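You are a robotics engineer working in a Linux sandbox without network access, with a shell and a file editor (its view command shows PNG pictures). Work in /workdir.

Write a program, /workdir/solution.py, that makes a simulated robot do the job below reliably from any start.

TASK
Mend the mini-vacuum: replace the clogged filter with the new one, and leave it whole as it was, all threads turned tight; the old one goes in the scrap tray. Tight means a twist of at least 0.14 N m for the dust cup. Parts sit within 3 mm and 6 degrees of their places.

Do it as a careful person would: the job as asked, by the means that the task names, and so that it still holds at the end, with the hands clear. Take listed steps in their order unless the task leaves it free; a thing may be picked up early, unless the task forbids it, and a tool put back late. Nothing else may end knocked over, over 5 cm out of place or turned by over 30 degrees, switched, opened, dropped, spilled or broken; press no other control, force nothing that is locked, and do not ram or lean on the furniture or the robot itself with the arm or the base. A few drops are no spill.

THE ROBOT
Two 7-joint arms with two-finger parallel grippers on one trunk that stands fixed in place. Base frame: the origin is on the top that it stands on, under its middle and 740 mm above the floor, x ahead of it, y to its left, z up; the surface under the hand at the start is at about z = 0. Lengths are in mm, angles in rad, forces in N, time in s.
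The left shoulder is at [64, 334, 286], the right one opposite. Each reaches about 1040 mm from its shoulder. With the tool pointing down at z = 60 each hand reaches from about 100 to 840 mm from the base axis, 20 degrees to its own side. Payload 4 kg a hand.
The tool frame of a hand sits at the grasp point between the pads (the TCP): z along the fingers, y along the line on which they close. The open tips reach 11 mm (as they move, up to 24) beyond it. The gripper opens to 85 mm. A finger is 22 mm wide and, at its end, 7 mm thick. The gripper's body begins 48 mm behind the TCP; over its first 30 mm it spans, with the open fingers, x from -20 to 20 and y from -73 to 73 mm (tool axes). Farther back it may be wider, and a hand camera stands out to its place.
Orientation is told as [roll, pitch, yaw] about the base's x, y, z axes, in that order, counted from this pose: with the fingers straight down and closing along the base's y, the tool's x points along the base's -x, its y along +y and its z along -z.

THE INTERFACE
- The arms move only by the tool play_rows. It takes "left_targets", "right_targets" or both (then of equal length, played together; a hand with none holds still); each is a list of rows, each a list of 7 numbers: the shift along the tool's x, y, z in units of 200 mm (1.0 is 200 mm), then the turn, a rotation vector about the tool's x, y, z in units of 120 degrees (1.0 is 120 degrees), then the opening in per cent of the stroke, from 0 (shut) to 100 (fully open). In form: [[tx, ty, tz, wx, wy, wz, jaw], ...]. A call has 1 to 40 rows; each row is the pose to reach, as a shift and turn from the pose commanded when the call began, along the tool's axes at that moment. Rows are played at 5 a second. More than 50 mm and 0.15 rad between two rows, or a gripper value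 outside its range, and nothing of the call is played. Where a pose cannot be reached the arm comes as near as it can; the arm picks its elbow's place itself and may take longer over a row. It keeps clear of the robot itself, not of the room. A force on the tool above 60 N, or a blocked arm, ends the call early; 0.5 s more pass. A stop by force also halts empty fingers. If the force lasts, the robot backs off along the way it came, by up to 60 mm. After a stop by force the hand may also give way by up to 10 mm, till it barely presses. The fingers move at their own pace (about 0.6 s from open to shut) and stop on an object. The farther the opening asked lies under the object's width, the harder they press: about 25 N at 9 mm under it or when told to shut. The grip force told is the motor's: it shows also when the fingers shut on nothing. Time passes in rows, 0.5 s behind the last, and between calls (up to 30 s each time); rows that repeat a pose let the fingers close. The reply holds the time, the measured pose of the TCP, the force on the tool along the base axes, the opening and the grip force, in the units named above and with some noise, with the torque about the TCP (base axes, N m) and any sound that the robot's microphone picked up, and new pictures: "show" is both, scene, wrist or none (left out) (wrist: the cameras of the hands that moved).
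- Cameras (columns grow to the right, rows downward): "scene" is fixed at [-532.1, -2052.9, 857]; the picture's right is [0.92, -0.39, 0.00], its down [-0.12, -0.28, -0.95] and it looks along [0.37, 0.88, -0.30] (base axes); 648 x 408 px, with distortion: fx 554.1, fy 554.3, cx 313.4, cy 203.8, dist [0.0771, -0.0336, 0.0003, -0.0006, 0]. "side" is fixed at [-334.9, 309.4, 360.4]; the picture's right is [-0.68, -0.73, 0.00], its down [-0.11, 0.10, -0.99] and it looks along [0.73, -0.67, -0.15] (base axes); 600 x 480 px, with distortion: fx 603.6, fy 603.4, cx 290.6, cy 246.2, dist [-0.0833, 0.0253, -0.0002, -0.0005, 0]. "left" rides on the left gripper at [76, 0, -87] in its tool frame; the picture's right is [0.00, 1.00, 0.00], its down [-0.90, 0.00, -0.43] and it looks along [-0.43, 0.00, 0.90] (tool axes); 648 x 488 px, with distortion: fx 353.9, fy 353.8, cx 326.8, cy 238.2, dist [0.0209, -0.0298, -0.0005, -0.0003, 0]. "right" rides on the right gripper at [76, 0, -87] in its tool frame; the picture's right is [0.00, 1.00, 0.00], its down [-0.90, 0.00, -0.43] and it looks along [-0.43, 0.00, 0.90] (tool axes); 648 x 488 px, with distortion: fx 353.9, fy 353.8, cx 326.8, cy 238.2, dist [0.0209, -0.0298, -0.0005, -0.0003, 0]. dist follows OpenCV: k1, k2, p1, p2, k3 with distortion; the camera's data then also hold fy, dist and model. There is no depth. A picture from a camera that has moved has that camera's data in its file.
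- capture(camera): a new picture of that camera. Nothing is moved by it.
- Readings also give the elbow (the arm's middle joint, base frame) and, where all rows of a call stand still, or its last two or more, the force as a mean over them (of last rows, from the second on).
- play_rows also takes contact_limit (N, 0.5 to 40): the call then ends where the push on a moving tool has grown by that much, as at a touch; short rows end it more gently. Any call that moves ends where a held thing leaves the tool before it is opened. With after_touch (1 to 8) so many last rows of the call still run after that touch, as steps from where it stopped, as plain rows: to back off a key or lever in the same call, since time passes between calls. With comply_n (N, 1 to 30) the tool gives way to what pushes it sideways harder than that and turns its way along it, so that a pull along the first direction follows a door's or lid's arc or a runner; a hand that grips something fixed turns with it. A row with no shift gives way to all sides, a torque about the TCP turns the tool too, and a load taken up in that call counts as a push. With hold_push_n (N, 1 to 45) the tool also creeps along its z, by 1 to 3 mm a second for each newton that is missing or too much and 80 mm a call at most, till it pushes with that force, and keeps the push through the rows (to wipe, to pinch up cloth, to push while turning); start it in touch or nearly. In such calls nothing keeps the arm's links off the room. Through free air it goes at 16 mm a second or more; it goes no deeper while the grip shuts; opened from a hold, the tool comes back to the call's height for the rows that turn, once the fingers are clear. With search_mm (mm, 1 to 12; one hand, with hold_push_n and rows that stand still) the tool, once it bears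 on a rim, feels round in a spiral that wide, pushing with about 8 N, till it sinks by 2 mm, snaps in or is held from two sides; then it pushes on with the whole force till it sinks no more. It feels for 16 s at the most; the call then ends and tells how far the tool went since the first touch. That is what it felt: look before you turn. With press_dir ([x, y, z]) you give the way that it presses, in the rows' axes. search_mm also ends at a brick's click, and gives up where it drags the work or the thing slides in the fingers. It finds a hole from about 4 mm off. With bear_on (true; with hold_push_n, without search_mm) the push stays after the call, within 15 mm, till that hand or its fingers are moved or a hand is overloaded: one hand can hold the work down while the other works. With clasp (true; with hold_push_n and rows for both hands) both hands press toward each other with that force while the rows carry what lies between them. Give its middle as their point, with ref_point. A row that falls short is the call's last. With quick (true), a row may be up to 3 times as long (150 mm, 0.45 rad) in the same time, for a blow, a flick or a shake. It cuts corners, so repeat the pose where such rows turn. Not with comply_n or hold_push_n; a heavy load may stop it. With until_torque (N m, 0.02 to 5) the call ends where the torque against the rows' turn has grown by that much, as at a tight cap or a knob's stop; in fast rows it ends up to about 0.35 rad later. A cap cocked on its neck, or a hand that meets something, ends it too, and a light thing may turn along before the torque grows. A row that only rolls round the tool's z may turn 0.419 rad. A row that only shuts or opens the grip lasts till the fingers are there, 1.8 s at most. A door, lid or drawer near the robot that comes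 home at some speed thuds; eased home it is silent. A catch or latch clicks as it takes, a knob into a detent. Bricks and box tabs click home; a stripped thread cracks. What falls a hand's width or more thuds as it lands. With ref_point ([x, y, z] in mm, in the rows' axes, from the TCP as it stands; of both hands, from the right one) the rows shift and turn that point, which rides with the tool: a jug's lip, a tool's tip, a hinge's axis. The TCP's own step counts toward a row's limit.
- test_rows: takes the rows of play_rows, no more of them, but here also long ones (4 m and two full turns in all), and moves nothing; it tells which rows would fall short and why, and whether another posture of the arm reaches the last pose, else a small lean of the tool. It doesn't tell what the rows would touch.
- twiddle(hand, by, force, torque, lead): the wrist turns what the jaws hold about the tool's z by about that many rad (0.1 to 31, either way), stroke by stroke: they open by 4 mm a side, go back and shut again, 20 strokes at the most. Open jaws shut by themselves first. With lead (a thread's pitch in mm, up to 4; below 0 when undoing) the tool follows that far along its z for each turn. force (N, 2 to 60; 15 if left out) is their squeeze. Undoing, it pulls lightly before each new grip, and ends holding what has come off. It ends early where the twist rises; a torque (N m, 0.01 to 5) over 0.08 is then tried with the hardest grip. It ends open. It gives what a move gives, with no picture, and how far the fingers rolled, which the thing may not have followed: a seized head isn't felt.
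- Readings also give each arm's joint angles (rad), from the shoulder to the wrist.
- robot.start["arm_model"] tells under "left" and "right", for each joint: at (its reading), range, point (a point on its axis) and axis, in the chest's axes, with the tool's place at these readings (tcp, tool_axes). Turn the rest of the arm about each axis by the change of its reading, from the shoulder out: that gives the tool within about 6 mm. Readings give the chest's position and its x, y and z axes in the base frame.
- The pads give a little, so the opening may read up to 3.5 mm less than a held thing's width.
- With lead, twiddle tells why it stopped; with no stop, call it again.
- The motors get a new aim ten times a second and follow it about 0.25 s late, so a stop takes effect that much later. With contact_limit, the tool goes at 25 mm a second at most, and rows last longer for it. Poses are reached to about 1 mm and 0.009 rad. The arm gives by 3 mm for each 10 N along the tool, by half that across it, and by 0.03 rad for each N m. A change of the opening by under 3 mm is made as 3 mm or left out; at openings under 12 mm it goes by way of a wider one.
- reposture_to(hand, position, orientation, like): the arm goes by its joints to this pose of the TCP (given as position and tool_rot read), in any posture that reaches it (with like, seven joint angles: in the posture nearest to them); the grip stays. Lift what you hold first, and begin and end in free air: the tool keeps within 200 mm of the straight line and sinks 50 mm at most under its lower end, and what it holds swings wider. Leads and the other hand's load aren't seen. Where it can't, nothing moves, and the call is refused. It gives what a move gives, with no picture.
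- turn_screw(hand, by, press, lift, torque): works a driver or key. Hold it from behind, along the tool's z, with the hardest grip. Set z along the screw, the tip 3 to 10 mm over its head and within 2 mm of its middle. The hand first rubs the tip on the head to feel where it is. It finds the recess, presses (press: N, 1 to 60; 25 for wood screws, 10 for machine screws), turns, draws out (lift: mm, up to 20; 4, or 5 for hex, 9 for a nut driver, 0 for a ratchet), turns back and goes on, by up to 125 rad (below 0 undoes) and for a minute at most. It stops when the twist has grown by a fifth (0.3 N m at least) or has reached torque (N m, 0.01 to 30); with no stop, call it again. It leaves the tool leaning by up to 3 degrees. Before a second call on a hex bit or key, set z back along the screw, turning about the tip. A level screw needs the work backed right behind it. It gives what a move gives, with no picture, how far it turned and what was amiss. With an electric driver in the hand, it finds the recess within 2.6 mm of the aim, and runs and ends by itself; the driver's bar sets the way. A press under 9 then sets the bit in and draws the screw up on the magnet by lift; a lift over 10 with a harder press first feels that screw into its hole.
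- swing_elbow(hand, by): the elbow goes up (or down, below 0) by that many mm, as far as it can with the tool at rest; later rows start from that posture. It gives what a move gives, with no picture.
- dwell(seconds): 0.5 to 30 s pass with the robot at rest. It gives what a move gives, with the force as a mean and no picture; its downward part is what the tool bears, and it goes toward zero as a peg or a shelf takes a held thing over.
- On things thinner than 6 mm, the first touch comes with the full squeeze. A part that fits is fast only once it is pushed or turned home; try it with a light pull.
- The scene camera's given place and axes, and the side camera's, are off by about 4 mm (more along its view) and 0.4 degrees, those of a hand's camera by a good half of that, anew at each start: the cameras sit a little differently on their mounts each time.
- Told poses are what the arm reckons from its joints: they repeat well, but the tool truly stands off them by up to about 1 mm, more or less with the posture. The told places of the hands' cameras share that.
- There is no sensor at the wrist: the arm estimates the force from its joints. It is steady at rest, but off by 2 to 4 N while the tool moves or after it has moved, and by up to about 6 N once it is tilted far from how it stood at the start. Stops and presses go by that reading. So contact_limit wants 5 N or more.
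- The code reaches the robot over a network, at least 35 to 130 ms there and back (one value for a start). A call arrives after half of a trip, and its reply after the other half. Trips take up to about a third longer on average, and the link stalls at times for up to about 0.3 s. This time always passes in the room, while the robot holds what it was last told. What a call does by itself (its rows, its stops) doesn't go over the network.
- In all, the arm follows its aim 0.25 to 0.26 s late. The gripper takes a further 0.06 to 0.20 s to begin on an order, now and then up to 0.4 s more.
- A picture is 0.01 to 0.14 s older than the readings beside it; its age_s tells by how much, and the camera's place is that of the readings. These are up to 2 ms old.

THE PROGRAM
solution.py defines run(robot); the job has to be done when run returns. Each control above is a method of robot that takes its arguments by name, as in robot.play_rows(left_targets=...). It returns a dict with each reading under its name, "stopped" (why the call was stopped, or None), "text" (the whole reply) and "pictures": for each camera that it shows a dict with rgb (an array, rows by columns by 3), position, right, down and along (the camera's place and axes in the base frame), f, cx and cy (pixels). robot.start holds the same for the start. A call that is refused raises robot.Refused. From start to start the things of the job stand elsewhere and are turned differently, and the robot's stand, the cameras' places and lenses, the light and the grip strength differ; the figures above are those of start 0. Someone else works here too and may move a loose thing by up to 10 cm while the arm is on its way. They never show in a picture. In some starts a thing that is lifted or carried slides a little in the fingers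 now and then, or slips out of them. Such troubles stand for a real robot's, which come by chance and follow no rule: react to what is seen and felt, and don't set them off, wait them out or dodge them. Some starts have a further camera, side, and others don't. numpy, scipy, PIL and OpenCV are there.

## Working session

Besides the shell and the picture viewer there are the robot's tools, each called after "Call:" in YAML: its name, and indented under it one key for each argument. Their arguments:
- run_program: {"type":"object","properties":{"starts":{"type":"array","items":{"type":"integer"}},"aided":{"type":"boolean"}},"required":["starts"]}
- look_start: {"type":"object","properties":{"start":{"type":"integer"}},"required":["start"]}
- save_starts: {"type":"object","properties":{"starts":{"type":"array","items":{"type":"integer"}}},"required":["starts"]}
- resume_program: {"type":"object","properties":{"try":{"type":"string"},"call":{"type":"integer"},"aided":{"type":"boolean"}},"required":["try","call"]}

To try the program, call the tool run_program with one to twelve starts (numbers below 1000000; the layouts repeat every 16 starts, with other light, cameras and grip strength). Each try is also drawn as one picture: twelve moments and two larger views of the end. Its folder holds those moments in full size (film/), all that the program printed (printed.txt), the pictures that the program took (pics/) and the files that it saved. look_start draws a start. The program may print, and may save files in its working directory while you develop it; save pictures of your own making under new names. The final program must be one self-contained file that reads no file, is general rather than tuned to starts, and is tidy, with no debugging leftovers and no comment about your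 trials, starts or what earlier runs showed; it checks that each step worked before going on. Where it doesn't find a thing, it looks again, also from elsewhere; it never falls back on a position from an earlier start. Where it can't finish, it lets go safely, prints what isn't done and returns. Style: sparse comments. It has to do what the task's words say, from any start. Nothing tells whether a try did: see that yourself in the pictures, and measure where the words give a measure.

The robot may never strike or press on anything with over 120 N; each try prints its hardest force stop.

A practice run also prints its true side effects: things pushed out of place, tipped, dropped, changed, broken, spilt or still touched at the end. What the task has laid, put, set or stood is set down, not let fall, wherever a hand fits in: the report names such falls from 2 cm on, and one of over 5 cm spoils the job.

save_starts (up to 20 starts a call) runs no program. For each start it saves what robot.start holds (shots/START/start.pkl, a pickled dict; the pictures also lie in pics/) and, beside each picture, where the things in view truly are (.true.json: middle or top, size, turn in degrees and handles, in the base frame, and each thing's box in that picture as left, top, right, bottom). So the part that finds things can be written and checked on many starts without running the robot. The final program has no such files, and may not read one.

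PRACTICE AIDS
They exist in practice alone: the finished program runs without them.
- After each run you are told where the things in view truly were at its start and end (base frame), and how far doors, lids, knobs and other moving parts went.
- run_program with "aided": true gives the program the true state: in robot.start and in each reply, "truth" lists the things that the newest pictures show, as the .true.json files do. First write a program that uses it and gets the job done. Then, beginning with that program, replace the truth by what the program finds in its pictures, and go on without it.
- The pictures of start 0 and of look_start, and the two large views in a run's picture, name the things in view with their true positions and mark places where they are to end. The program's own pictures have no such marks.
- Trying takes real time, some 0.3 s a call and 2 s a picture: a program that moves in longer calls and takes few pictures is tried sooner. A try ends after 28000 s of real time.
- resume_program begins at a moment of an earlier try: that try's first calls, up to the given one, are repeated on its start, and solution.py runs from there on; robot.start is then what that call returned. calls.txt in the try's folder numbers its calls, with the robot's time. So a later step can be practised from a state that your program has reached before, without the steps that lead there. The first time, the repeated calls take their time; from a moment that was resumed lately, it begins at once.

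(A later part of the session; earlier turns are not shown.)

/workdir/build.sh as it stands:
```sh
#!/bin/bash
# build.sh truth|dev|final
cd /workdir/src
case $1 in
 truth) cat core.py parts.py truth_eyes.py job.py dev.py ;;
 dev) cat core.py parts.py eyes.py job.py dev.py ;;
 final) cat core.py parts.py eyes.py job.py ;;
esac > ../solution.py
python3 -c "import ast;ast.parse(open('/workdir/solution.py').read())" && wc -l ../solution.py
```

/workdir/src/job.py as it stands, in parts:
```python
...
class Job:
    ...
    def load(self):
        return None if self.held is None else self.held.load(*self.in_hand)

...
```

```bash
cd /workdir && cat src/truth_eyes.py src/dev.py tools/v.py tools/fake.py tools/sum.py tools/mont.py
```

```text
class Eyes:
    def __init__(s, robot): s.robot=robot; s.truth={}; s.now={}
    def view(s, hand):
        r=s.robot.capture(camera=hand.side); s.now={t['name']:t for t in r['truth']}; s.truth.update(s.now)
    def bare(s, feet, radius): return np.ones(len(feet),bool)
    def find_stand(s): return np.array(s.truth['vacuum motor unit']['centre'][:2])
    def find_tray(s): t=s.truth['scrap tray']; return np.r_[t['centre'][:2],t['yaw']*DEG]
    def get(s,part):
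        t=s.truth.get(part.name)
        if t is None: return None
        if t['tilt']>15: raise Trouble(f'tipped {t}')
        return np.r_[t['centre'][:2],t['foot_top_z'][0]]
    def find(s, part):
        f=s.get(part)
        if f is None: return False
        if part.fitted or f[2]>100: f[2]=part.seat
        part.foot,part.axis=f,UP
        return True
    def in_hand(s, part, hand):
        f=s.get(part); R=axes(hand.pose); foot=R.T@(f-hand.pose[:3]); foot[1]=0
        print('   in hand',part.name,foot.round(1),s.truth[part.name]['tilt'])
        return foot,R.T@UP


# ---------------- dev shim
import json as _json, time as _time, traceback as _tb, sys as _sys
class _Log:
    def __init__(s, robot):
        s._r=robot; s.start=robot.start; s.Refused=robot.Refused; s.n=0; s.shots={}; s.was={}; s.t=0
    def __getattr__(s, name):
        f=getattr(s._r,name)
        def g(**kw):
            who=[]; fr=_sys._getframe(1)
            while fr is not None and len(who)<12:
                if fr.f_code.co_name not in('play','move','call','g','run','view','look','<listcomp>','can_follow','<module>','_run') and fr.f_code.co_filename==_sys._getframe(0).f_code.co_filename: who.append(fr.f_code.co_name)
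                fr=fr.f_back
            who='<'.join(who[:2])
            try: r=f(**kw)
            except s.Refused as e:
                print(f'REFUSED {name} {who}: {e}'); raise
            s.n+=1
            if name=='capture':
                s.shots[s.n]={'who':who,'truth':r.get('truth'),'cam':kw['camera'],'reply':s.last,'note':dict(NOTE)}
                ch=[]
                for t in r.get('truth') or []:
                    if 'centre' not in t: continue
                    o=s.was.get(t['name']); s.was[t['name']]=t
                    if o is not None and (np.abs(np.subtract(o['centre'],t['centre'])).max()>1.5 or abs(o['tilt']-t['tilt'])>1) and 'cloth' not in t['name'] and ('nozzle' not in t['name'] or t['tilt']>3):
                        ch.append(f"{t['name']} {[int(x) for x in t['centre']]} y{t['yaw']:.0f} t{t['tilt']}")
                print(f'{s.n} PIC {who}', '; '.join(ch))
            elif name=='test_rows':
                if 'fall short' in r['text']: print(f"{s.n} test {who}: {r['text'][:200]}")
            else:
                h=kw.get('hand') or ('left' if 'left_targets' in kw else 'right'); s.t=r['t']
                s.last={k:v for k,v in r.items() if k.startswith(('left_','right_'))}
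                extra=[x for x in r['text'].split('\n') if not x.startswith(('left_','right_','chest','t:')) and 'joints allow' not in x]
                f1=lambda v:' '.join(f'{x:.1f}' for x in v); f2=lambda v:' '.join(f'{x:.2f}' for x in v)
                print(f"{s.n} t{r['t']:.0f} {h[0].upper()} {'' if name=='play_rows' else name} {who} p[{f1(r[h+'_position'])}] r[{f2(r[h+'_tool_rot'])}] F[{f1(r[h+'_ft_force'])}] o{r[h+'_opening']} ff{r[h+'_finger_force']} q7 {r[h+'_joint angles'][6]:.1f}", *[x.replace('the force on the tool changed by as much as was asked','TOUCH').split('; the commanded pose')[0] for x in extra])
            return r
        return g
NOTE={}
_run=run
def run(robot):
    L=_Log(robot); t0=_time.time(); c0=_time.process_time(); out=_sys.stdout; _sys.stdout=open('log.txt','w'); err=''
    try: _run(L)
    except Exception as e:
        _tb.print_exc(file=_sys.stdout); err=repr(e)[:150]
        try:
            if L.last['right_position'][2]<330: L.play_rows(right_targets=[[0,0,-.1*k,0,0,0,min(100,L.last['right_opening']/.85)] for k in range(1,6)])
            for c in('right','left','scene'): L.capture(camera=c)
        except Exception: pass
    _json.dump(L.shots,open('shots.json','w'))
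    _sys.stdout.close(); _sys.stdout=out
    said=[x.strip()[:110] for x in open('log.txt') if x[0].isalpha() and not x.startswith(('Traceback','short'))]
    print(f'calls {L.n} sim {L.t:.0f} real {_time.time()-t0:.0f} cpu {_time.process_time()-c0:.0f}',err,' | '.join(said[-4:]) if not err else '')
import numpy as np, cv2, pickle, json
def load(f):
    if f.endswith('.pkl'):
        d=pickle.load(open(f,'rb')); p=d['pic']; p['truth']=d.get('truth'); p['reply']=d.get('reply'); return p
    p=json.load(open(f[:-4]+'.json')); p={k:(np.array(v) if isinstance(v,list) else v) for k,v in p.items()}
    p['rgb']=cv2.imread(f)[:,:,::-1].copy(); return p
def proj(p,X):
    X=np.asarray(X,float); M=np.array([p['right'],p['down'],p['along']]); c=(X-p['position'])@M.T
    x,y=c[...,0]/c[...,2],c[...,1]/c[...,2]; k1,k2,p1,p2,k3=p['dist']; r=x*x+y*y; g=1+k1*r+k2*r*r+k3*r**3
    return np.stack([p['f']*(x*g+2*p1*x*y+p2*(r+2*x*x))+p['cx'],p['fy']*(y*g+p1*(r+2*y*y)+2*p2*x*y)+p['cy']],-1)
def ray(p,uv):
    K=np.array([[p['f'],0,p['cx']],[0,p['fy'],p['cy']],[0,0,1]]); n=cv2.undistortPoints(np.array(uv,float).reshape(-1,1,2),K,np.array(p['dist'])).reshape(-1,2)
    return n[:,:1]*p['right']+n[:,1:]*p['down']+p['along']
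def ortho(p,c,z0,z1,w=50,s=5):
    """picture resampled on the vertical plane through c that faces the camera, with mm grid"""
    d=np.array([c[0],c[1],0.])-p['position']; d[2]=0; d/=np.linalg.norm(d); e=np.array([d[1],-d[0],0])
    u=np.arange(-w,w,1/s); z=np.arange(z1,z0,-1/s)
    X=np.array([c[0],c[1],0.])+u[None,:,None]*e+z[:,None,None]*np.array([0,0,1.])
    m=proj(p,X).astype(np.float32); im=cv2.remap(p['rgb'][:,:,::-1].copy(),m[...,0],m[...,1],cv2.INTER_CUBIC)
    im=np.clip(255*(im/255.)**.65,0,255).astype(np.uint8)
    for zz in range(int(np.ceil(z0/10)*10),int(z1),10):
        y=int((z1-zz)*s); cv2.line(im,(0,y),(25,y),(0,255,255),1); cv2.line(im,(im.shape[1]-25,y),(im.shape[1],y),(0,255,255),1); cv2.putText(im,str(zz),(26,y+4),0,.4,(0,255,255),1)
    for uu in range(-w,w,10):
        x=int((uu+w)*s); cv2.line(im,(x,0),(x,12),(0,255,255),1); cv2.putText(im,str(uu),(x-8,24),0,.4,(0,255,255),1)
    return im
"""kinematic stand-in for planner tests: python3 tools/fake.py [layouts...] (uses truth build)"""
import sys,pickle,json,glob,numpy as np,time,traceback
from scipy.spatial.transform import Rotation as Rot
R0=np.diag([-1.,1,-1])
def src(*names): return ''.join(open(f'/workdir/src/{n}.py').read() for n in names)
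G={'__name__':'sol'}; 
import types; m=types.ModuleType('sol'); sys.modules['sol']=m; G=m.__dict__
exec(compile(src('core','parts','truth_eyes','job'),'sol','exec'),G)
def layout(i):
    T={}
    for f in glob.glob(f'/workdir/shots/{i}/pics/*.true.json'):
        for t in json.load(open(f))['things']: T[t['name']]=t
    return T['vacuum motor unit']['centre'][:2],T['new filter']['centre'][:2],T['scrap']['top'][:2]+[T['scrap']['yaw']]
class Fake:
    class Refused(Exception): pass
    def __init__(s,i,V,F,T):
        s.start=pickle.load(open(f'/workdir/shots/{i}/start.pkl','rb')); s.T=T; s.V=V
        s.p={h:np.array(s.start[h+'_position']) for h in('left','right')}; s.R={h:np.eye(3)@R0 for h in s.p}; s.o={h:85. for h in s.p}
        s.things={'dust cup':[np.r_[V,118.],56,85],'mesh shroud':[np.r_[V,118.],43,42],'foam sleeve':[np.r_[V,118.],35,40],'clogged filter':[np.r_[V,110.],26,50],'new filter':[np.r_[F,0.],26,50]}
        s.held=None; s.log=[]; s.n=0
    def reply(s,text='',stopped=None):
        r={'stopped':stopped,'text':text,'t':0}
        for h in s.p: r.update({h+'_position':list(s.p[h]),h+'_tool_rot':list(Rot.from_matrix(s.R[h]@R0).as_euler('xyz')),h+'_opening':s.o[h],h+'_finger_force':20 if (s.held if h=='right' else s.o[h]==55) else 0,h+'_ft_force':[0,0,0],h+'_ft_torque':[0,0,0]})
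        return r
    def test_rows(s,**k): return {'text':''}
    def play_rows(s,**k):
        s.n+=1
        h='left' if 'left_targets' in k else 'right'; rows=np.array(k[h+'_targets']); p,R=s.p[h],s.R[h]; lp,lR=p,R; stop=None
        assert len(rows)<=40
        for r in rows:
            q=p+R@r[:3]*200; Q=R@Rot.from_rotvec(r[3:6]*np.radians(120)).as_matrix()
            assert np.linalg.norm(q-lp)<50 and np.linalg.norm(Rot.from_matrix(lR.T@Q).as_rotvec())<(0.15 if abs(lR[:,2]@Q[:,2]-1)>1e-6 else .419),'row too long'
            if h=='right' and s.held:
                f=q+Q@s.off; seat={'dust cup':118 if s.tight else 124,'mesh shroud':118,'foam sleeve':118}.get(s.held,110) if np.hypot(*(f[:2]-s.V))<10 else (4 if np.hypot(*(f[:2]-s.T[:2]))<45 else 0)
                if f[2]<seat-.5 and k.get('contact_limit'): q[2]+=seat-f[2]; stop='touch'
                s.things[s.held][0]=q+Q@s.off
                if s.held=='dust cup' and q[2]>250: s.tight=False
            lp,lR=q,Q
            if stop: break
        s.p[h],s.R[h]=lp,lR; j=rows[-1,6]*.85
        if h=='left': s.o[h]=max(j,55) if lp[2]<110 else j
        elif s.held:
            if j>s.o[h]+2 and j>40: s.log.append(('put',s.held,lp,lR)); s.held=None; s.o[h]=j
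        else:
            s.o[h]=j
            for n,(f,w,g) in s.things.items():
                if j<w and np.linalg.norm(f+[0,0,g]-lp)<(8 if n in("dust cup","new filter") else 4): s.held=n; s.off=lR.T@(f-lp); s.o[h]=w; s.log.append(('take',n,lp,lR)); break
        return s.reply(stopped=stop)
    tight=True
    def reposture_to(s,hand,position,orientation,like): s.p[hand]=np.array(position); s.R[hand]=Rot.from_euler('xyz',orientation).as_matrix()@R0; return s.reply()
    def twiddle(s,hand,by,**k):
        dz=-.5; s.tight=by>0; s.p[hand]=s.p[hand]+[0,0,dz]; s.things['dust cup'][0][2]+=dz
        if by>0: s.held=None; s.o[hand]=70
        return s.reply('it has come off its thread and is still held' if by<0 else 'the twist at the wrist rose to the torque asked for')
    def capture(s,camera):
        tr=[{'name':n,'centre':list(f),'foot_top_z':[f[2],0],'tilt':0,'yaw':0} for n,(f,w,g) in s.things.items()]
        return {'truth':tr+[{'name':'vacuum motor unit','centre':list(s.V)+[0]},{'name':'scrap tray','centre':list(s.T[:2])+[0],'yaw':s.T[2]}]}
def go(i,V,F,T,verbose=True):
    r=Fake(i%16,np.array(V,float),np.array(F,float),np.array(T,float)); t=time.time(); G['print']=lambda *a:None; err=''
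    try: G['Job'](r).run()
    except Exception as e: err=repr(e)+(traceback.format_exc() if not isinstance(e,G['Trouble']) else '')
    def f(e):
        k,n,p,R=e; yaw=np.arctan2(-R[0,1],R[1,1]); tilt=np.arctan2(R[0,2]*np.cos(yaw)+R[1,2]*np.sin(yaw),-R[2,2])
        return f"{k[0]}:{n.split()[0][:3]}"+(f"({p[0]-V[0]:.0f},{p[1]-V[1]:.0f})" if np.hypot(*(p[:2]-V))>10 else '')+f"{np.degrees(yaw):.0f}"+(f"/{np.degrees(tilt):.0f}" if abs(tilt)>.02 else '')
    if verbose or err: print(i,V,np.subtract(F,V),np.subtract(T[:2],V),f'{time.time()-t:.1f}s n{r.n}',' '.join(map(f,r.log)),err)
    return r,err
if __name__=='__main__':
    for i in map(int,sys.argv[1:] or range(16)): go(i,*layout(i))
"""anomalies of runs: python3 tools/sum.py 024"""
import sys,glob,re,numpy as np
for d in sorted(sum([glob.glob(f'/workdir/runs/{a}*') for a in sys.argv[1:]],[]),key=lambda d:(d.split('_')[0],int(d.split('start')[1]))):
    print('==',d.split('/')[-1],open(d+'/printed.txt').read().strip()[-150:])
    last=None
    for l in open(d+'/log.txt'):
        if 'in hand' in l:
            m=re.match(r'\s+in hand (.*) \[(.*)\] *(\S*)',l); n=m[1]; v=np.array(m[2].split(),float)
            if last and last[0]==n and (np.abs(v-last[1]).max()>2.2 or float(m[3] or 0)>1.5): print('   slide',n,last[1],v,m[3],'@',prev[:40].strip())
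            last=(n,v)
        elif 'grip<let_go' in l: last=None
        elif 'since the first' in l: print('   search',l.split()[0],l.split('touch:')[1].strip()[:90])
        elif ('stopped' in l and 'TOUCH' not in l and 'twiddle' not in l and not re.search(r'ff[12]\.\d .*left the tool',l)) or 'REFUSED' in l or 'out of reach' in l or 'sound' in l or 'heard' in l: print('  ',re.sub(r' r\[.*?\]','',l.strip())[:210])
        elif ' test ' in l: print('  ',l.strip()[:130])
        elif 'twiddle' in l: print('   tw',l.split('fingers rolled:')[1].strip()[:50])
        elif l[0].isalpha() and not l.startswith(('Traceback',)): print('  ',l.strip()[:120])
        elif ' PIC grasp' in l and len(l.split())>4: print('   moved?',l.strip()[:160])
        prev=l
import cv2, numpy as np, sys
def mont(files,out,cols=4,w=480,h=360):
    ims=[]
    for f in files:
        im=cv2.imread(f)
        if im is None: im=np.zeros((h,w,3),np.uint8)
        s=min(w/im.shape[1],h/im.shape[0]); im=cv2.resize(im,None,fx=s,fy=s,interpolation=cv2.INTER_AREA if s<1 else cv2.INTER_CUBIC)
        c=np.zeros((h,w,3),np.uint8); c[:min(h,im.shape[0]),:min(w,im.shape[1])]=im[:h,:w]
        cv2.putText(c,f[-32:],(4,14),0,0.45,(0,255,255),1)
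        ims.append(c)
    while len(ims)%cols: ims.append(np.zeros((h,w,3),np.uint8))
    cv2.imwrite(out,np.vstack([np.hstack(ims[i:i+cols]) for i in range(0,len(ims),cols)]))
if __name__=='__main__':
    mont(sys.argv[5:],sys.argv[1],int(sys.argv[2]),int(sys.argv[3]),int(sys.argv[4]))
```

```bash
cd /workdir && ls runs | tr '\n' ' '; ls runs/024_start4 runs/024_start4/pics | head -120 | tr '\n' ' '; nproc; free -g; python3 - <<'E'
import json
s=json.load(open('runs/024_start4/shots.json'))
for k,v in s.items(): print(k,v['who'],v['cam'],len(v['truth'] or []))
print(json.dumps(list(s.values())[0]['truth'])[:3000])
E
```

```text
002_start0 003_start0 004_start0 005_start0 006_start0 007_start0 008_start0 009_start0 010_start0 011_start0 012_start0 013_start0 014_start0 015_start0 016_start0 017_start0 018_start0 019_start0 020_start0 021_start0 022_start1 022_start2 022_start3 022_start7 023_start7 024_start10 024_start11 024_start12 024_start13 024_start14 024_start15 024_start4 024_start5 024_start6 024_start7 024_start8 024_start9 runs/024_start4: calls.txt film film.png log.txt pics printed.txt shots.json solution.py  runs/024_start4/pics: 000_left.json 000_left.png 000_right.json 000_right.png 000_scene.json 000_scene.png 000_side.json 000_side.png 008_right.json 008_right.png 012_right.json 012_right.png 015_right.json 015_right.png 019_right.json 019_right.png 022_right.json 022_right.png 026_right.json 026_right.png 029_right.json 029_right.png 038_right.json 038_right.png 043_right.json 043_right.png 052_right.json 052_right.png 055_right.json 055_right.png 059_right.json 059_right.png 065_right.json 065_right.png 074_right.json 074_right.png 079_right.json 079_right.png 082_right.json 082_right.png 086_right.json 086_right.png 092_right.json 092_right.png 095_right.json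 095_right.png 100_right.json 100_right.png 103_right.json 103_right.png 107_right.json 107_right.png 113_right.json 113_right.png 116_right.json 116_right.png 120_right.json 120_right.png 124_right.json 124_right.png 127_right.json 127_right.png 133_right.json 133_right.png 137_right.json 137_right.png 141_right.json 141_right.png 144_right.json 144_right.png 148_right.json 148_right.png 153_right.json 153_right.png 157_right.json 157_right.png 161_right.json 161_right.png 164_right.json 164_right.png 168_right.json 168_right.png 174_right.json 174_right.png 178_right.json 178_right.png 182_right.json 182_right.png 185_right.json 185_right.png 189_right.json 189_right.png 194_right.json 194_right.png 203_right.json 203_right.png 208_right.json 208_right.png 211_right.json 211_right.png 214_right.json 214_right.png 232_right.json 232_right.png 2
               total        used        free      shared  buff/cache   available
Mem:               3           0           3           0           0           3
Swap:              0           0           0
6 survey right 11
9 survey right 12
12 survey right 13
15 survey right 14
18 calibrate right 16
21 calibrate right 16
24 calibrate right 15
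31 grasp<unscrew right 16
35 feel_in_hand<grasp right 16
41 feel_in_hand<unscrew right 16
44 feel_in_hand<lift right 16
47 feel_in_hand<lower right 16
52 let_go<put right 16
59 grasp<transfer right 16
63 feel_in_hand<grasp right 16
66 feel_in_hand<lift right 16
69 feel_in_hand<lower right 16
74 let_go<put right 16
77 grasp<transfer right 16
81 feel_in_hand<grasp right 16
84 feel_in_hand<lift right 16
87 feel_in_hand<lower right 16
92 let_go<put right 16
95 grasp<transfer right 16
99 feel_in_hand<grasp right 16
102 feel_in_hand<lift right 16
105 feel_in_hand<lower right 16
110 let_go<put right 16
113 grasp<transfer right 16
117 feel_in_hand<grasp right 16
120 feel_in_hand<lift right 16
123 feel_in_hand<lower right 16
128 let_go<put right 16
131 grasp<transfer right 16
135 feel_in_hand<grasp right 16
138 feel_in_hand<lift right 16
141 feel_in_hand<lower right 16
147 let_go<put right 16
150 grasp<transfer right 16
154 feel_in_hand<grasp right 16
157 feel_in_hand<lift right 16
160 feel_in_hand<lower right 16
165 let_go<put right 16
173 grasp<screw_on right 16
177 feel_in_hand<grasp right 16
180 feel_in_hand<lift right 16
183 feel_in_hand<lower right 16
198 let_go<screw_on right 16
[{"name": "vacuum motor unit", "centre": [280.0, -200.0, 69.0], "size": [56.0, 56.0, 121.0], "yaw": -90.0, "tilt": 0, "foot_top_z": [8.0, 129.0]}, {"name": "new filter", "centre": [184.0, -147.0, 30.0], "size": [26.0, 26.0, 60.0], "yaw": 19.0, "tilt": 0, "foot_top_z": [0.0, 60.0]}, {"name": "dust cup", "centre": [280.0, -200.0, 168.0], "size": [56.0, 56.0, 100.0], "yaw": -90.0, "tilt": 0, "foot_top_z": [118.0, 218.0]}, {"name": "crevice nozzle", "centre": [280.0, -200.0, 227.0], "size": [32.0, 32.0, 45.0], "yaw": -90.0, "tilt": 0, "foot_top_z": [204.0, 249.0]}, {"name": "scrap", "top": [229.0, -332.0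, 4.0], "size": [114.0, 94.0], "yaw": -114.0}, {"name": "sprayer leaflet", "centre": [619.0, 250.0, 133.0], "size": [420.0, 193.0, 265.0], "yaw": -90.0, "tilt": 0, "foot_top_z": [0.0, 265.0]}, {"name": "scrap tray", "centre": [229.0, -332.0, 15.0], "size": [120.0, 100.0, 30.0], "yaw": -114.0, "tilt": 0, "foot_top_z": [0.0, 30.0]}, {"name": "swivel post", "centre": [170.0, -450.0, 28.0], "size": [49.0, 26.0, 56.0], "yaw": 0.0, "tilt": 0, "foot_top_z": [0.0, 56.0]}, {"name": "green spray head", "centre": [435.0, 9.0, 56.0], "size": [75.0, 23.0, 56.0], "yaw": -90.0, "tilt": 3, "foot_top_z": [26.0, 86.0]}, {"name": "yellow spray head", "centre": [285.0, 9.0, 56.0], "size": [75.0, 23.0, 56.0], "yaw": -90.0, "tilt": 3, "foot_top_z": [26.0, 86.0]}, {"name": "blue spray head", "centre": [360.0, 9.0, 56.0], "size": [75.0, 23.0, 56.0], "yaw": -90.0, "tilt": 3, "foot_top_z": [26.0, 86.0]}]
```

```bash
cd /workdir
F=($(ls runs/024_start4/pics/*_right.png | tail -n +2)); python3 tools/mont.py view/a.png 3 648 488 ${F[@]:0:9}; python3 tools/mont.py view/b.png 5 400 301 ${F[@]:9:20};  python3 tools/mont.py view/c.png 5 400 301 ${F[@]:29:20}
```

```text
(no output)
```

View /workdir/view/a.png

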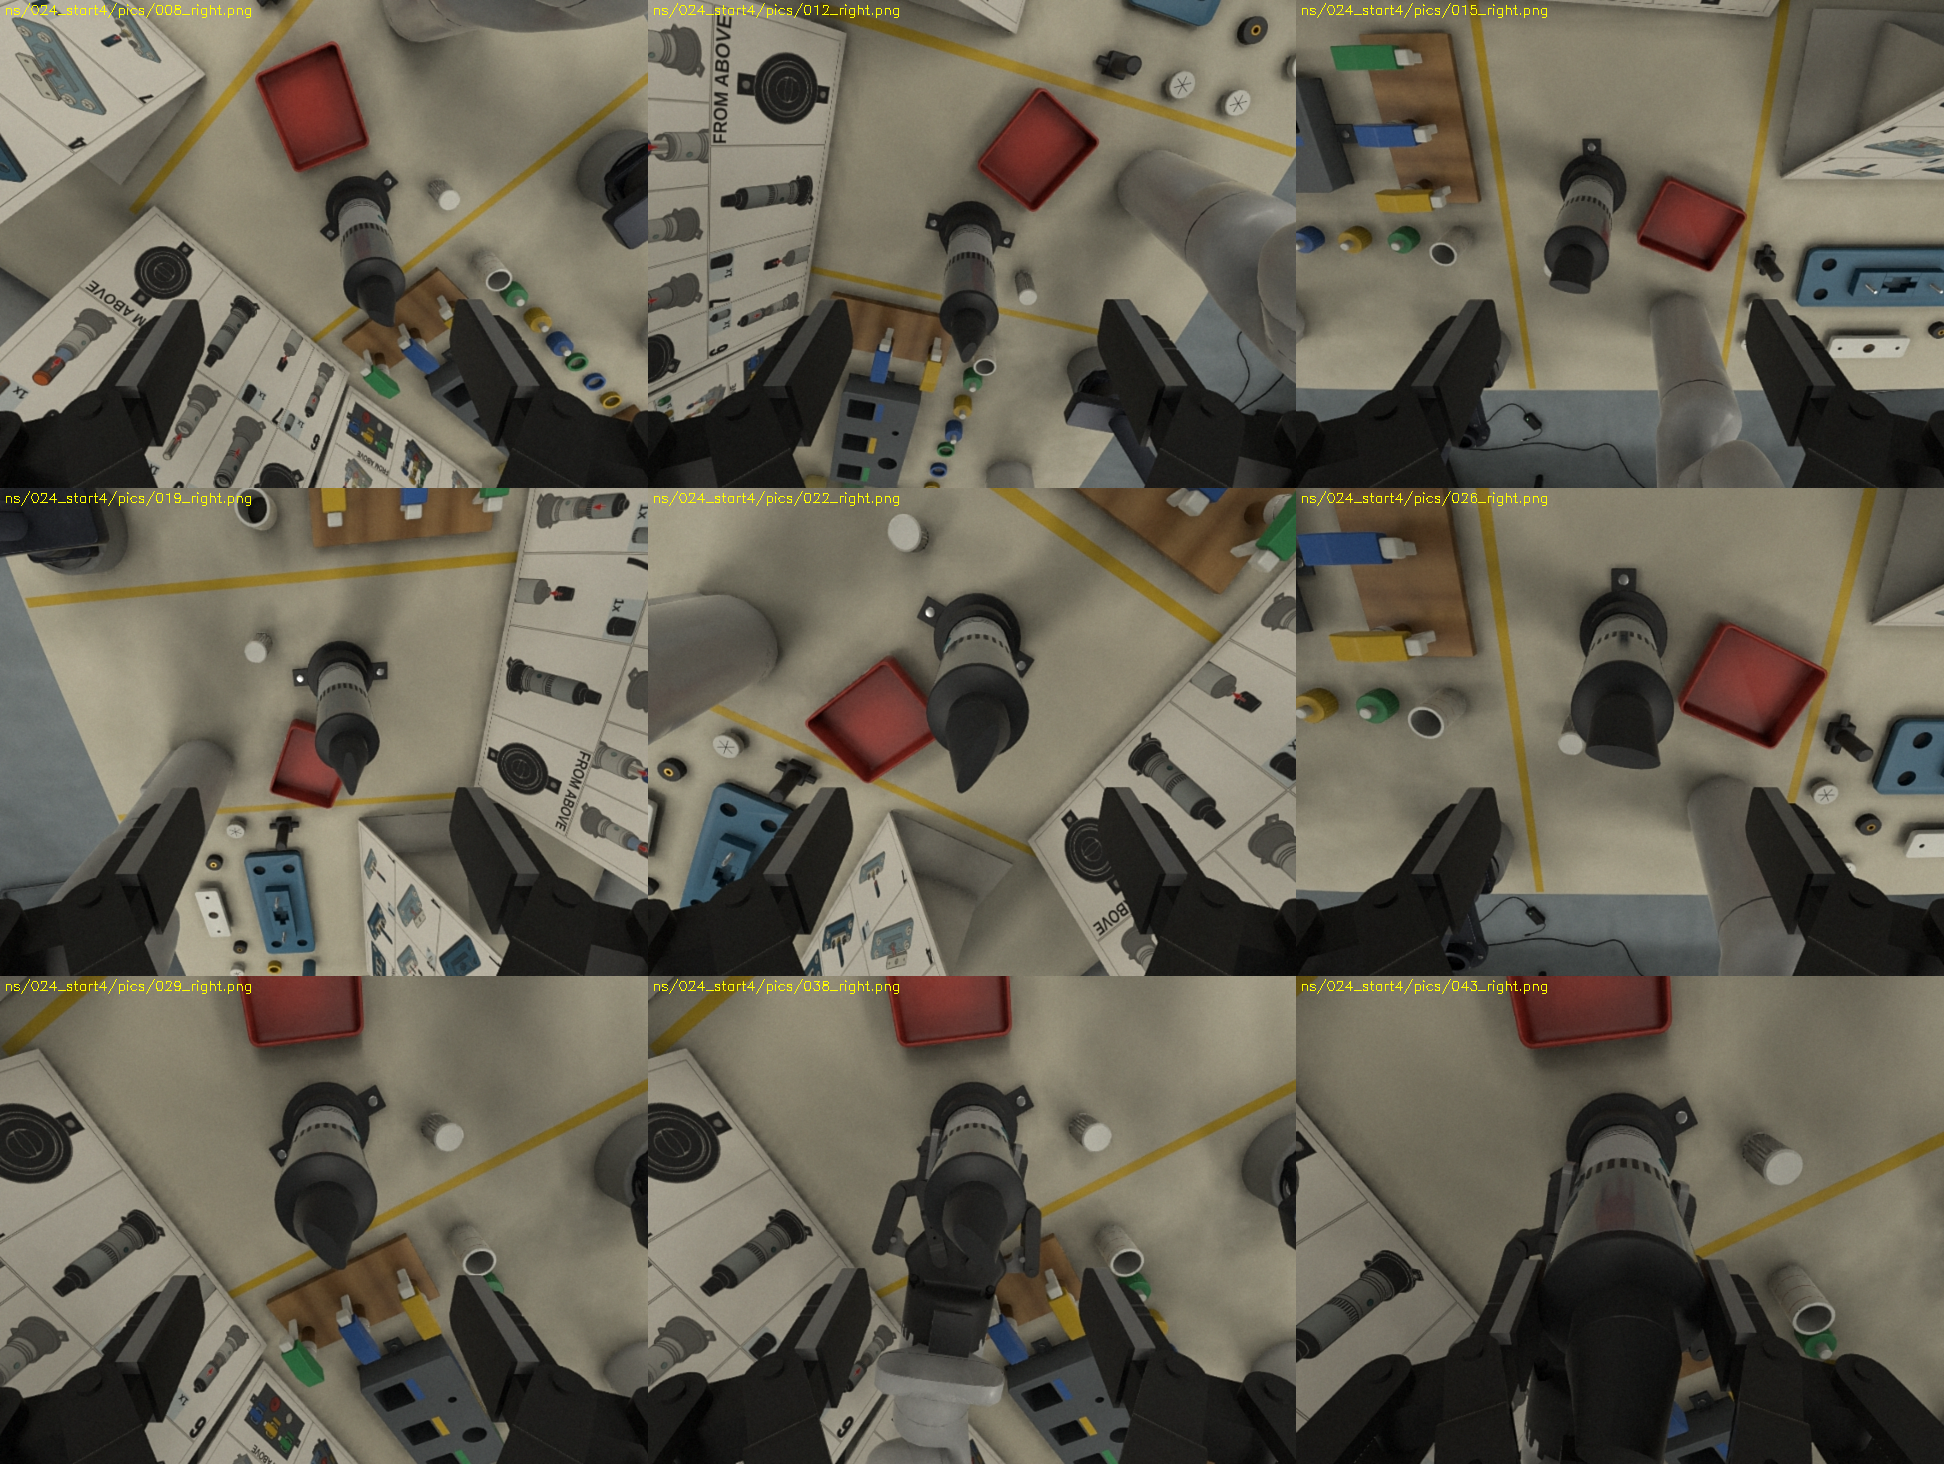

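View /workdir/view/b.png

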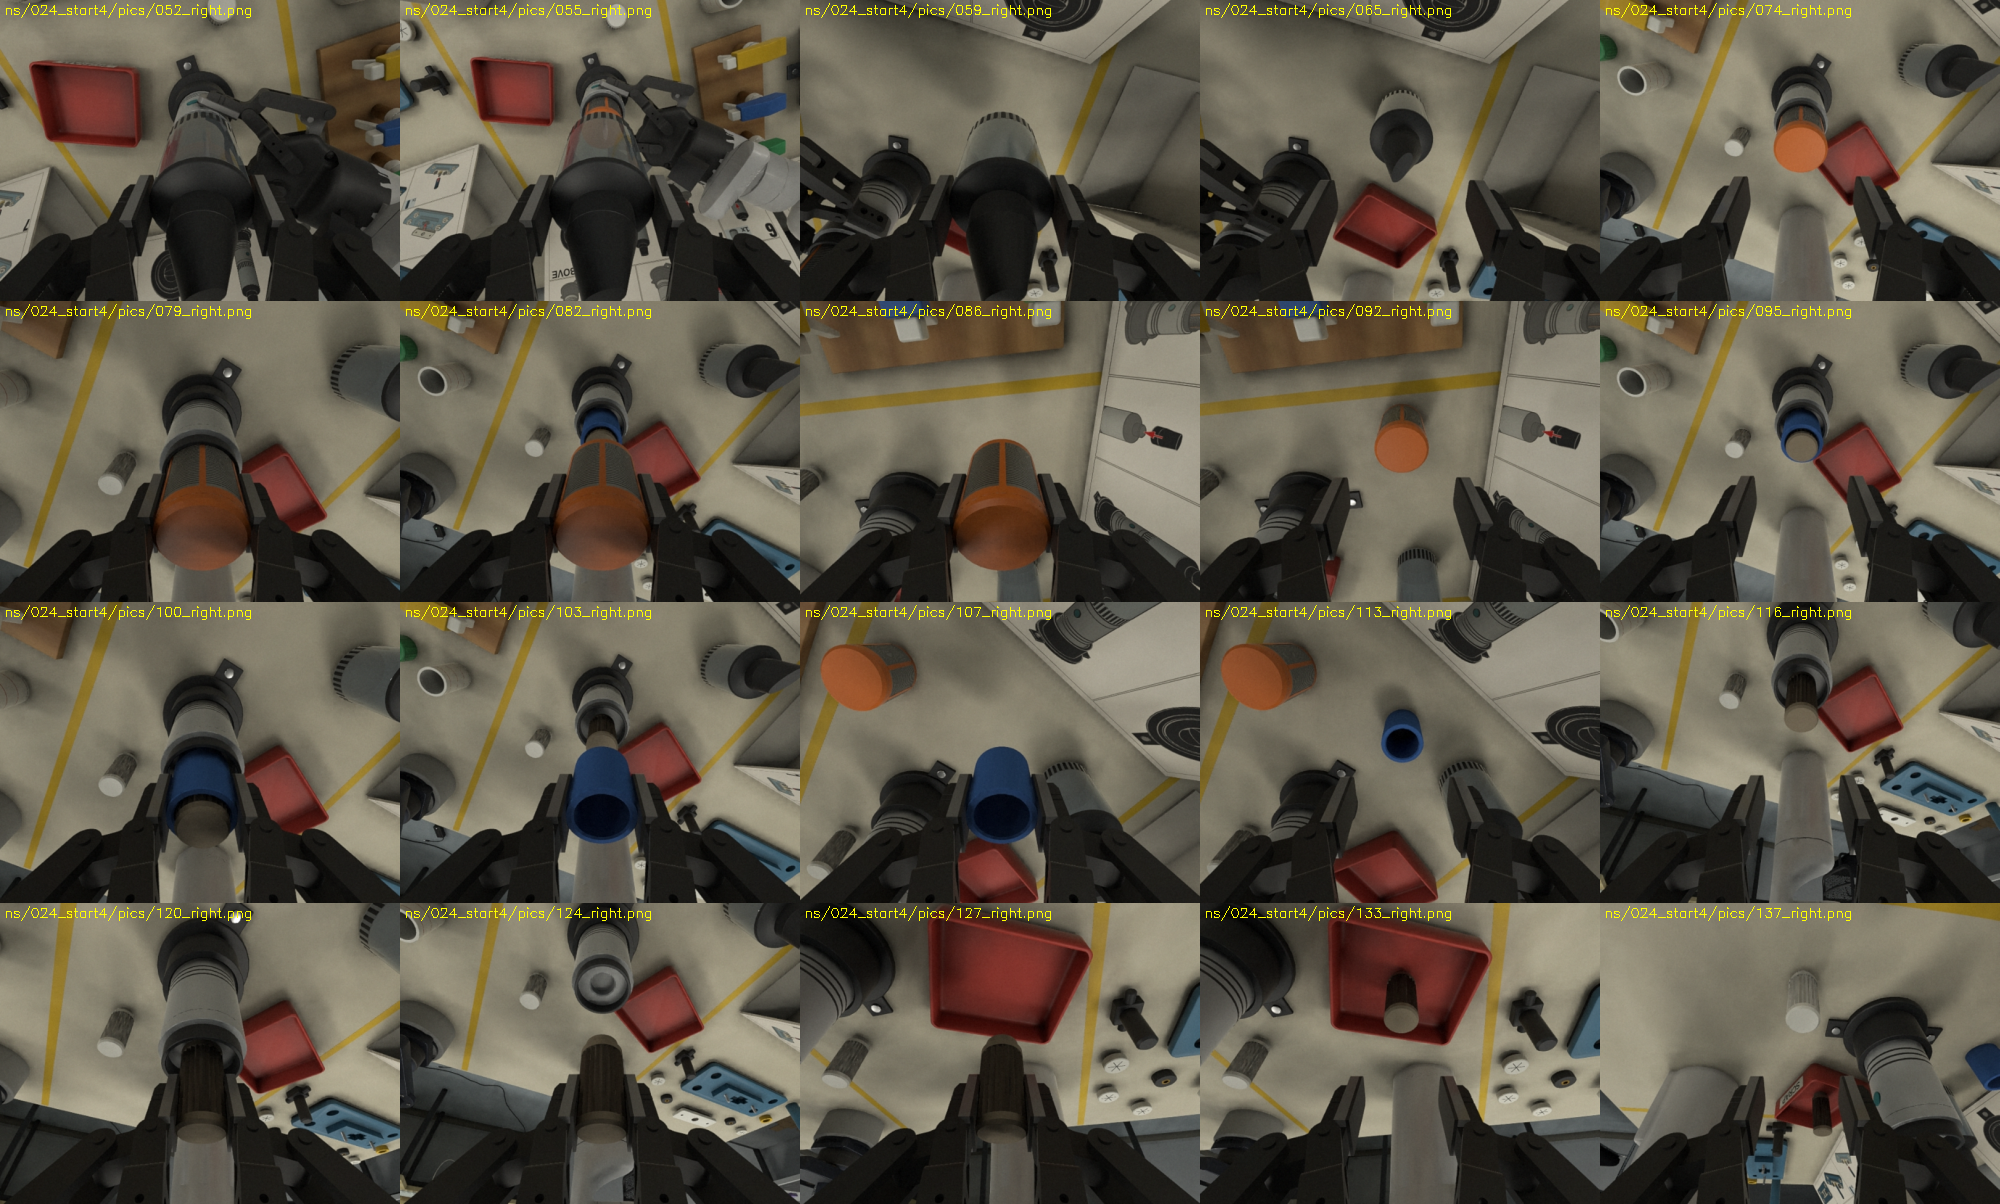

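View /workdir/view/c.png

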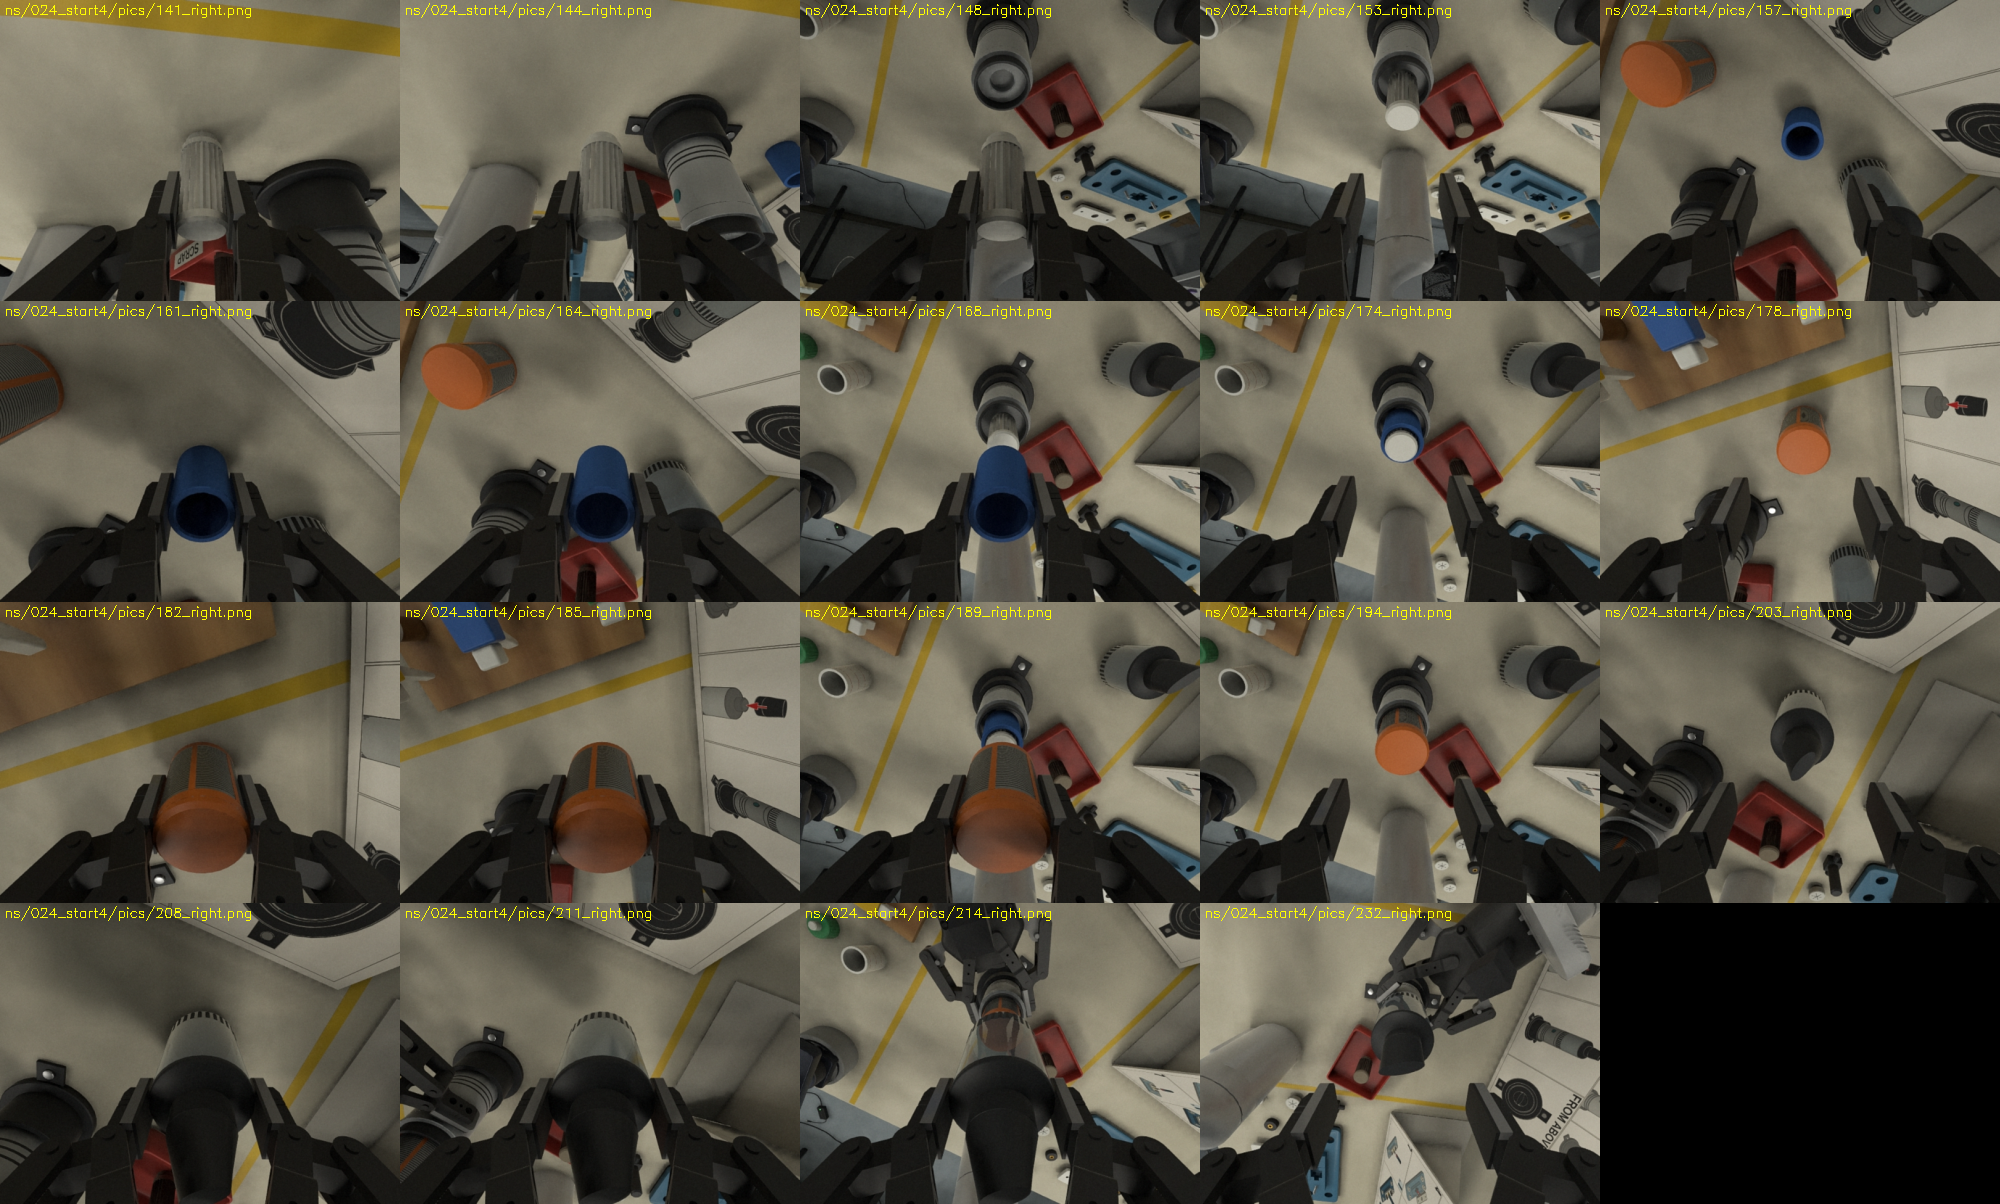

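```bash
cd /workdir && grep -n -B8 -A3 "left the tool" runs/024_start12/log.txt | tail -16 | cut -c1-220; ./build.sh truth
```

```text
169-173 t242 R  travel<go_above p[159.8 -84.4 170.2] r[0.00 -0.01 -2.30] F[-0.9 0.8 -1.9] o74.4 ff0.1 q7 0.2
170-174 PIC grasp<screw_on 
171-175 t243 R  grasp<screw_on p[160.4 -84.6 127.3] r[0.00 -0.01 -2.30] F[1.1 1.4 -0.1] o74.4 ff0.1 q7 0.4
172-176 t246 R  grasp<screw_on p[159.8 -85.2 85.3] r[-0.00 -0.01 -2.30] F[2.1 -1.6 0.6] o74.4 ff0.1 q7 0.6
173-177 t248 R  grip<grasp p[160.0 -84.9 85.6] r[-0.00 -0.01 -2.30] F[1.6 -0.8 1.6] o56.0 ff24.0 q7 0.6
174-178 PIC feel_in_hand<grasp 
175-   in hand dust cup [ 1.1  0.  85.6] 0
176-179 t249 R  lift<screw_on p[159.8 -84.7 100.0] r[-0.00 -0.01 -2.30] F[0.8 0.3 -1.8] o56.0 ff23.7 q7 0.5
177:180 t251 R  lift<screw_on p[160.7 -84.7 170.6] r[-0.01 -0.00 -2.30] F[-0.3 0.5 -2.0] o0.0 ff19.7 q7 0.2 stopped in row 6 (right hand): the held thing left the tool
178-Traceback (most recent call last):
179-  File "solution.py", line 743, in run
180-    try: _run(L)
753 ../solution.py
```

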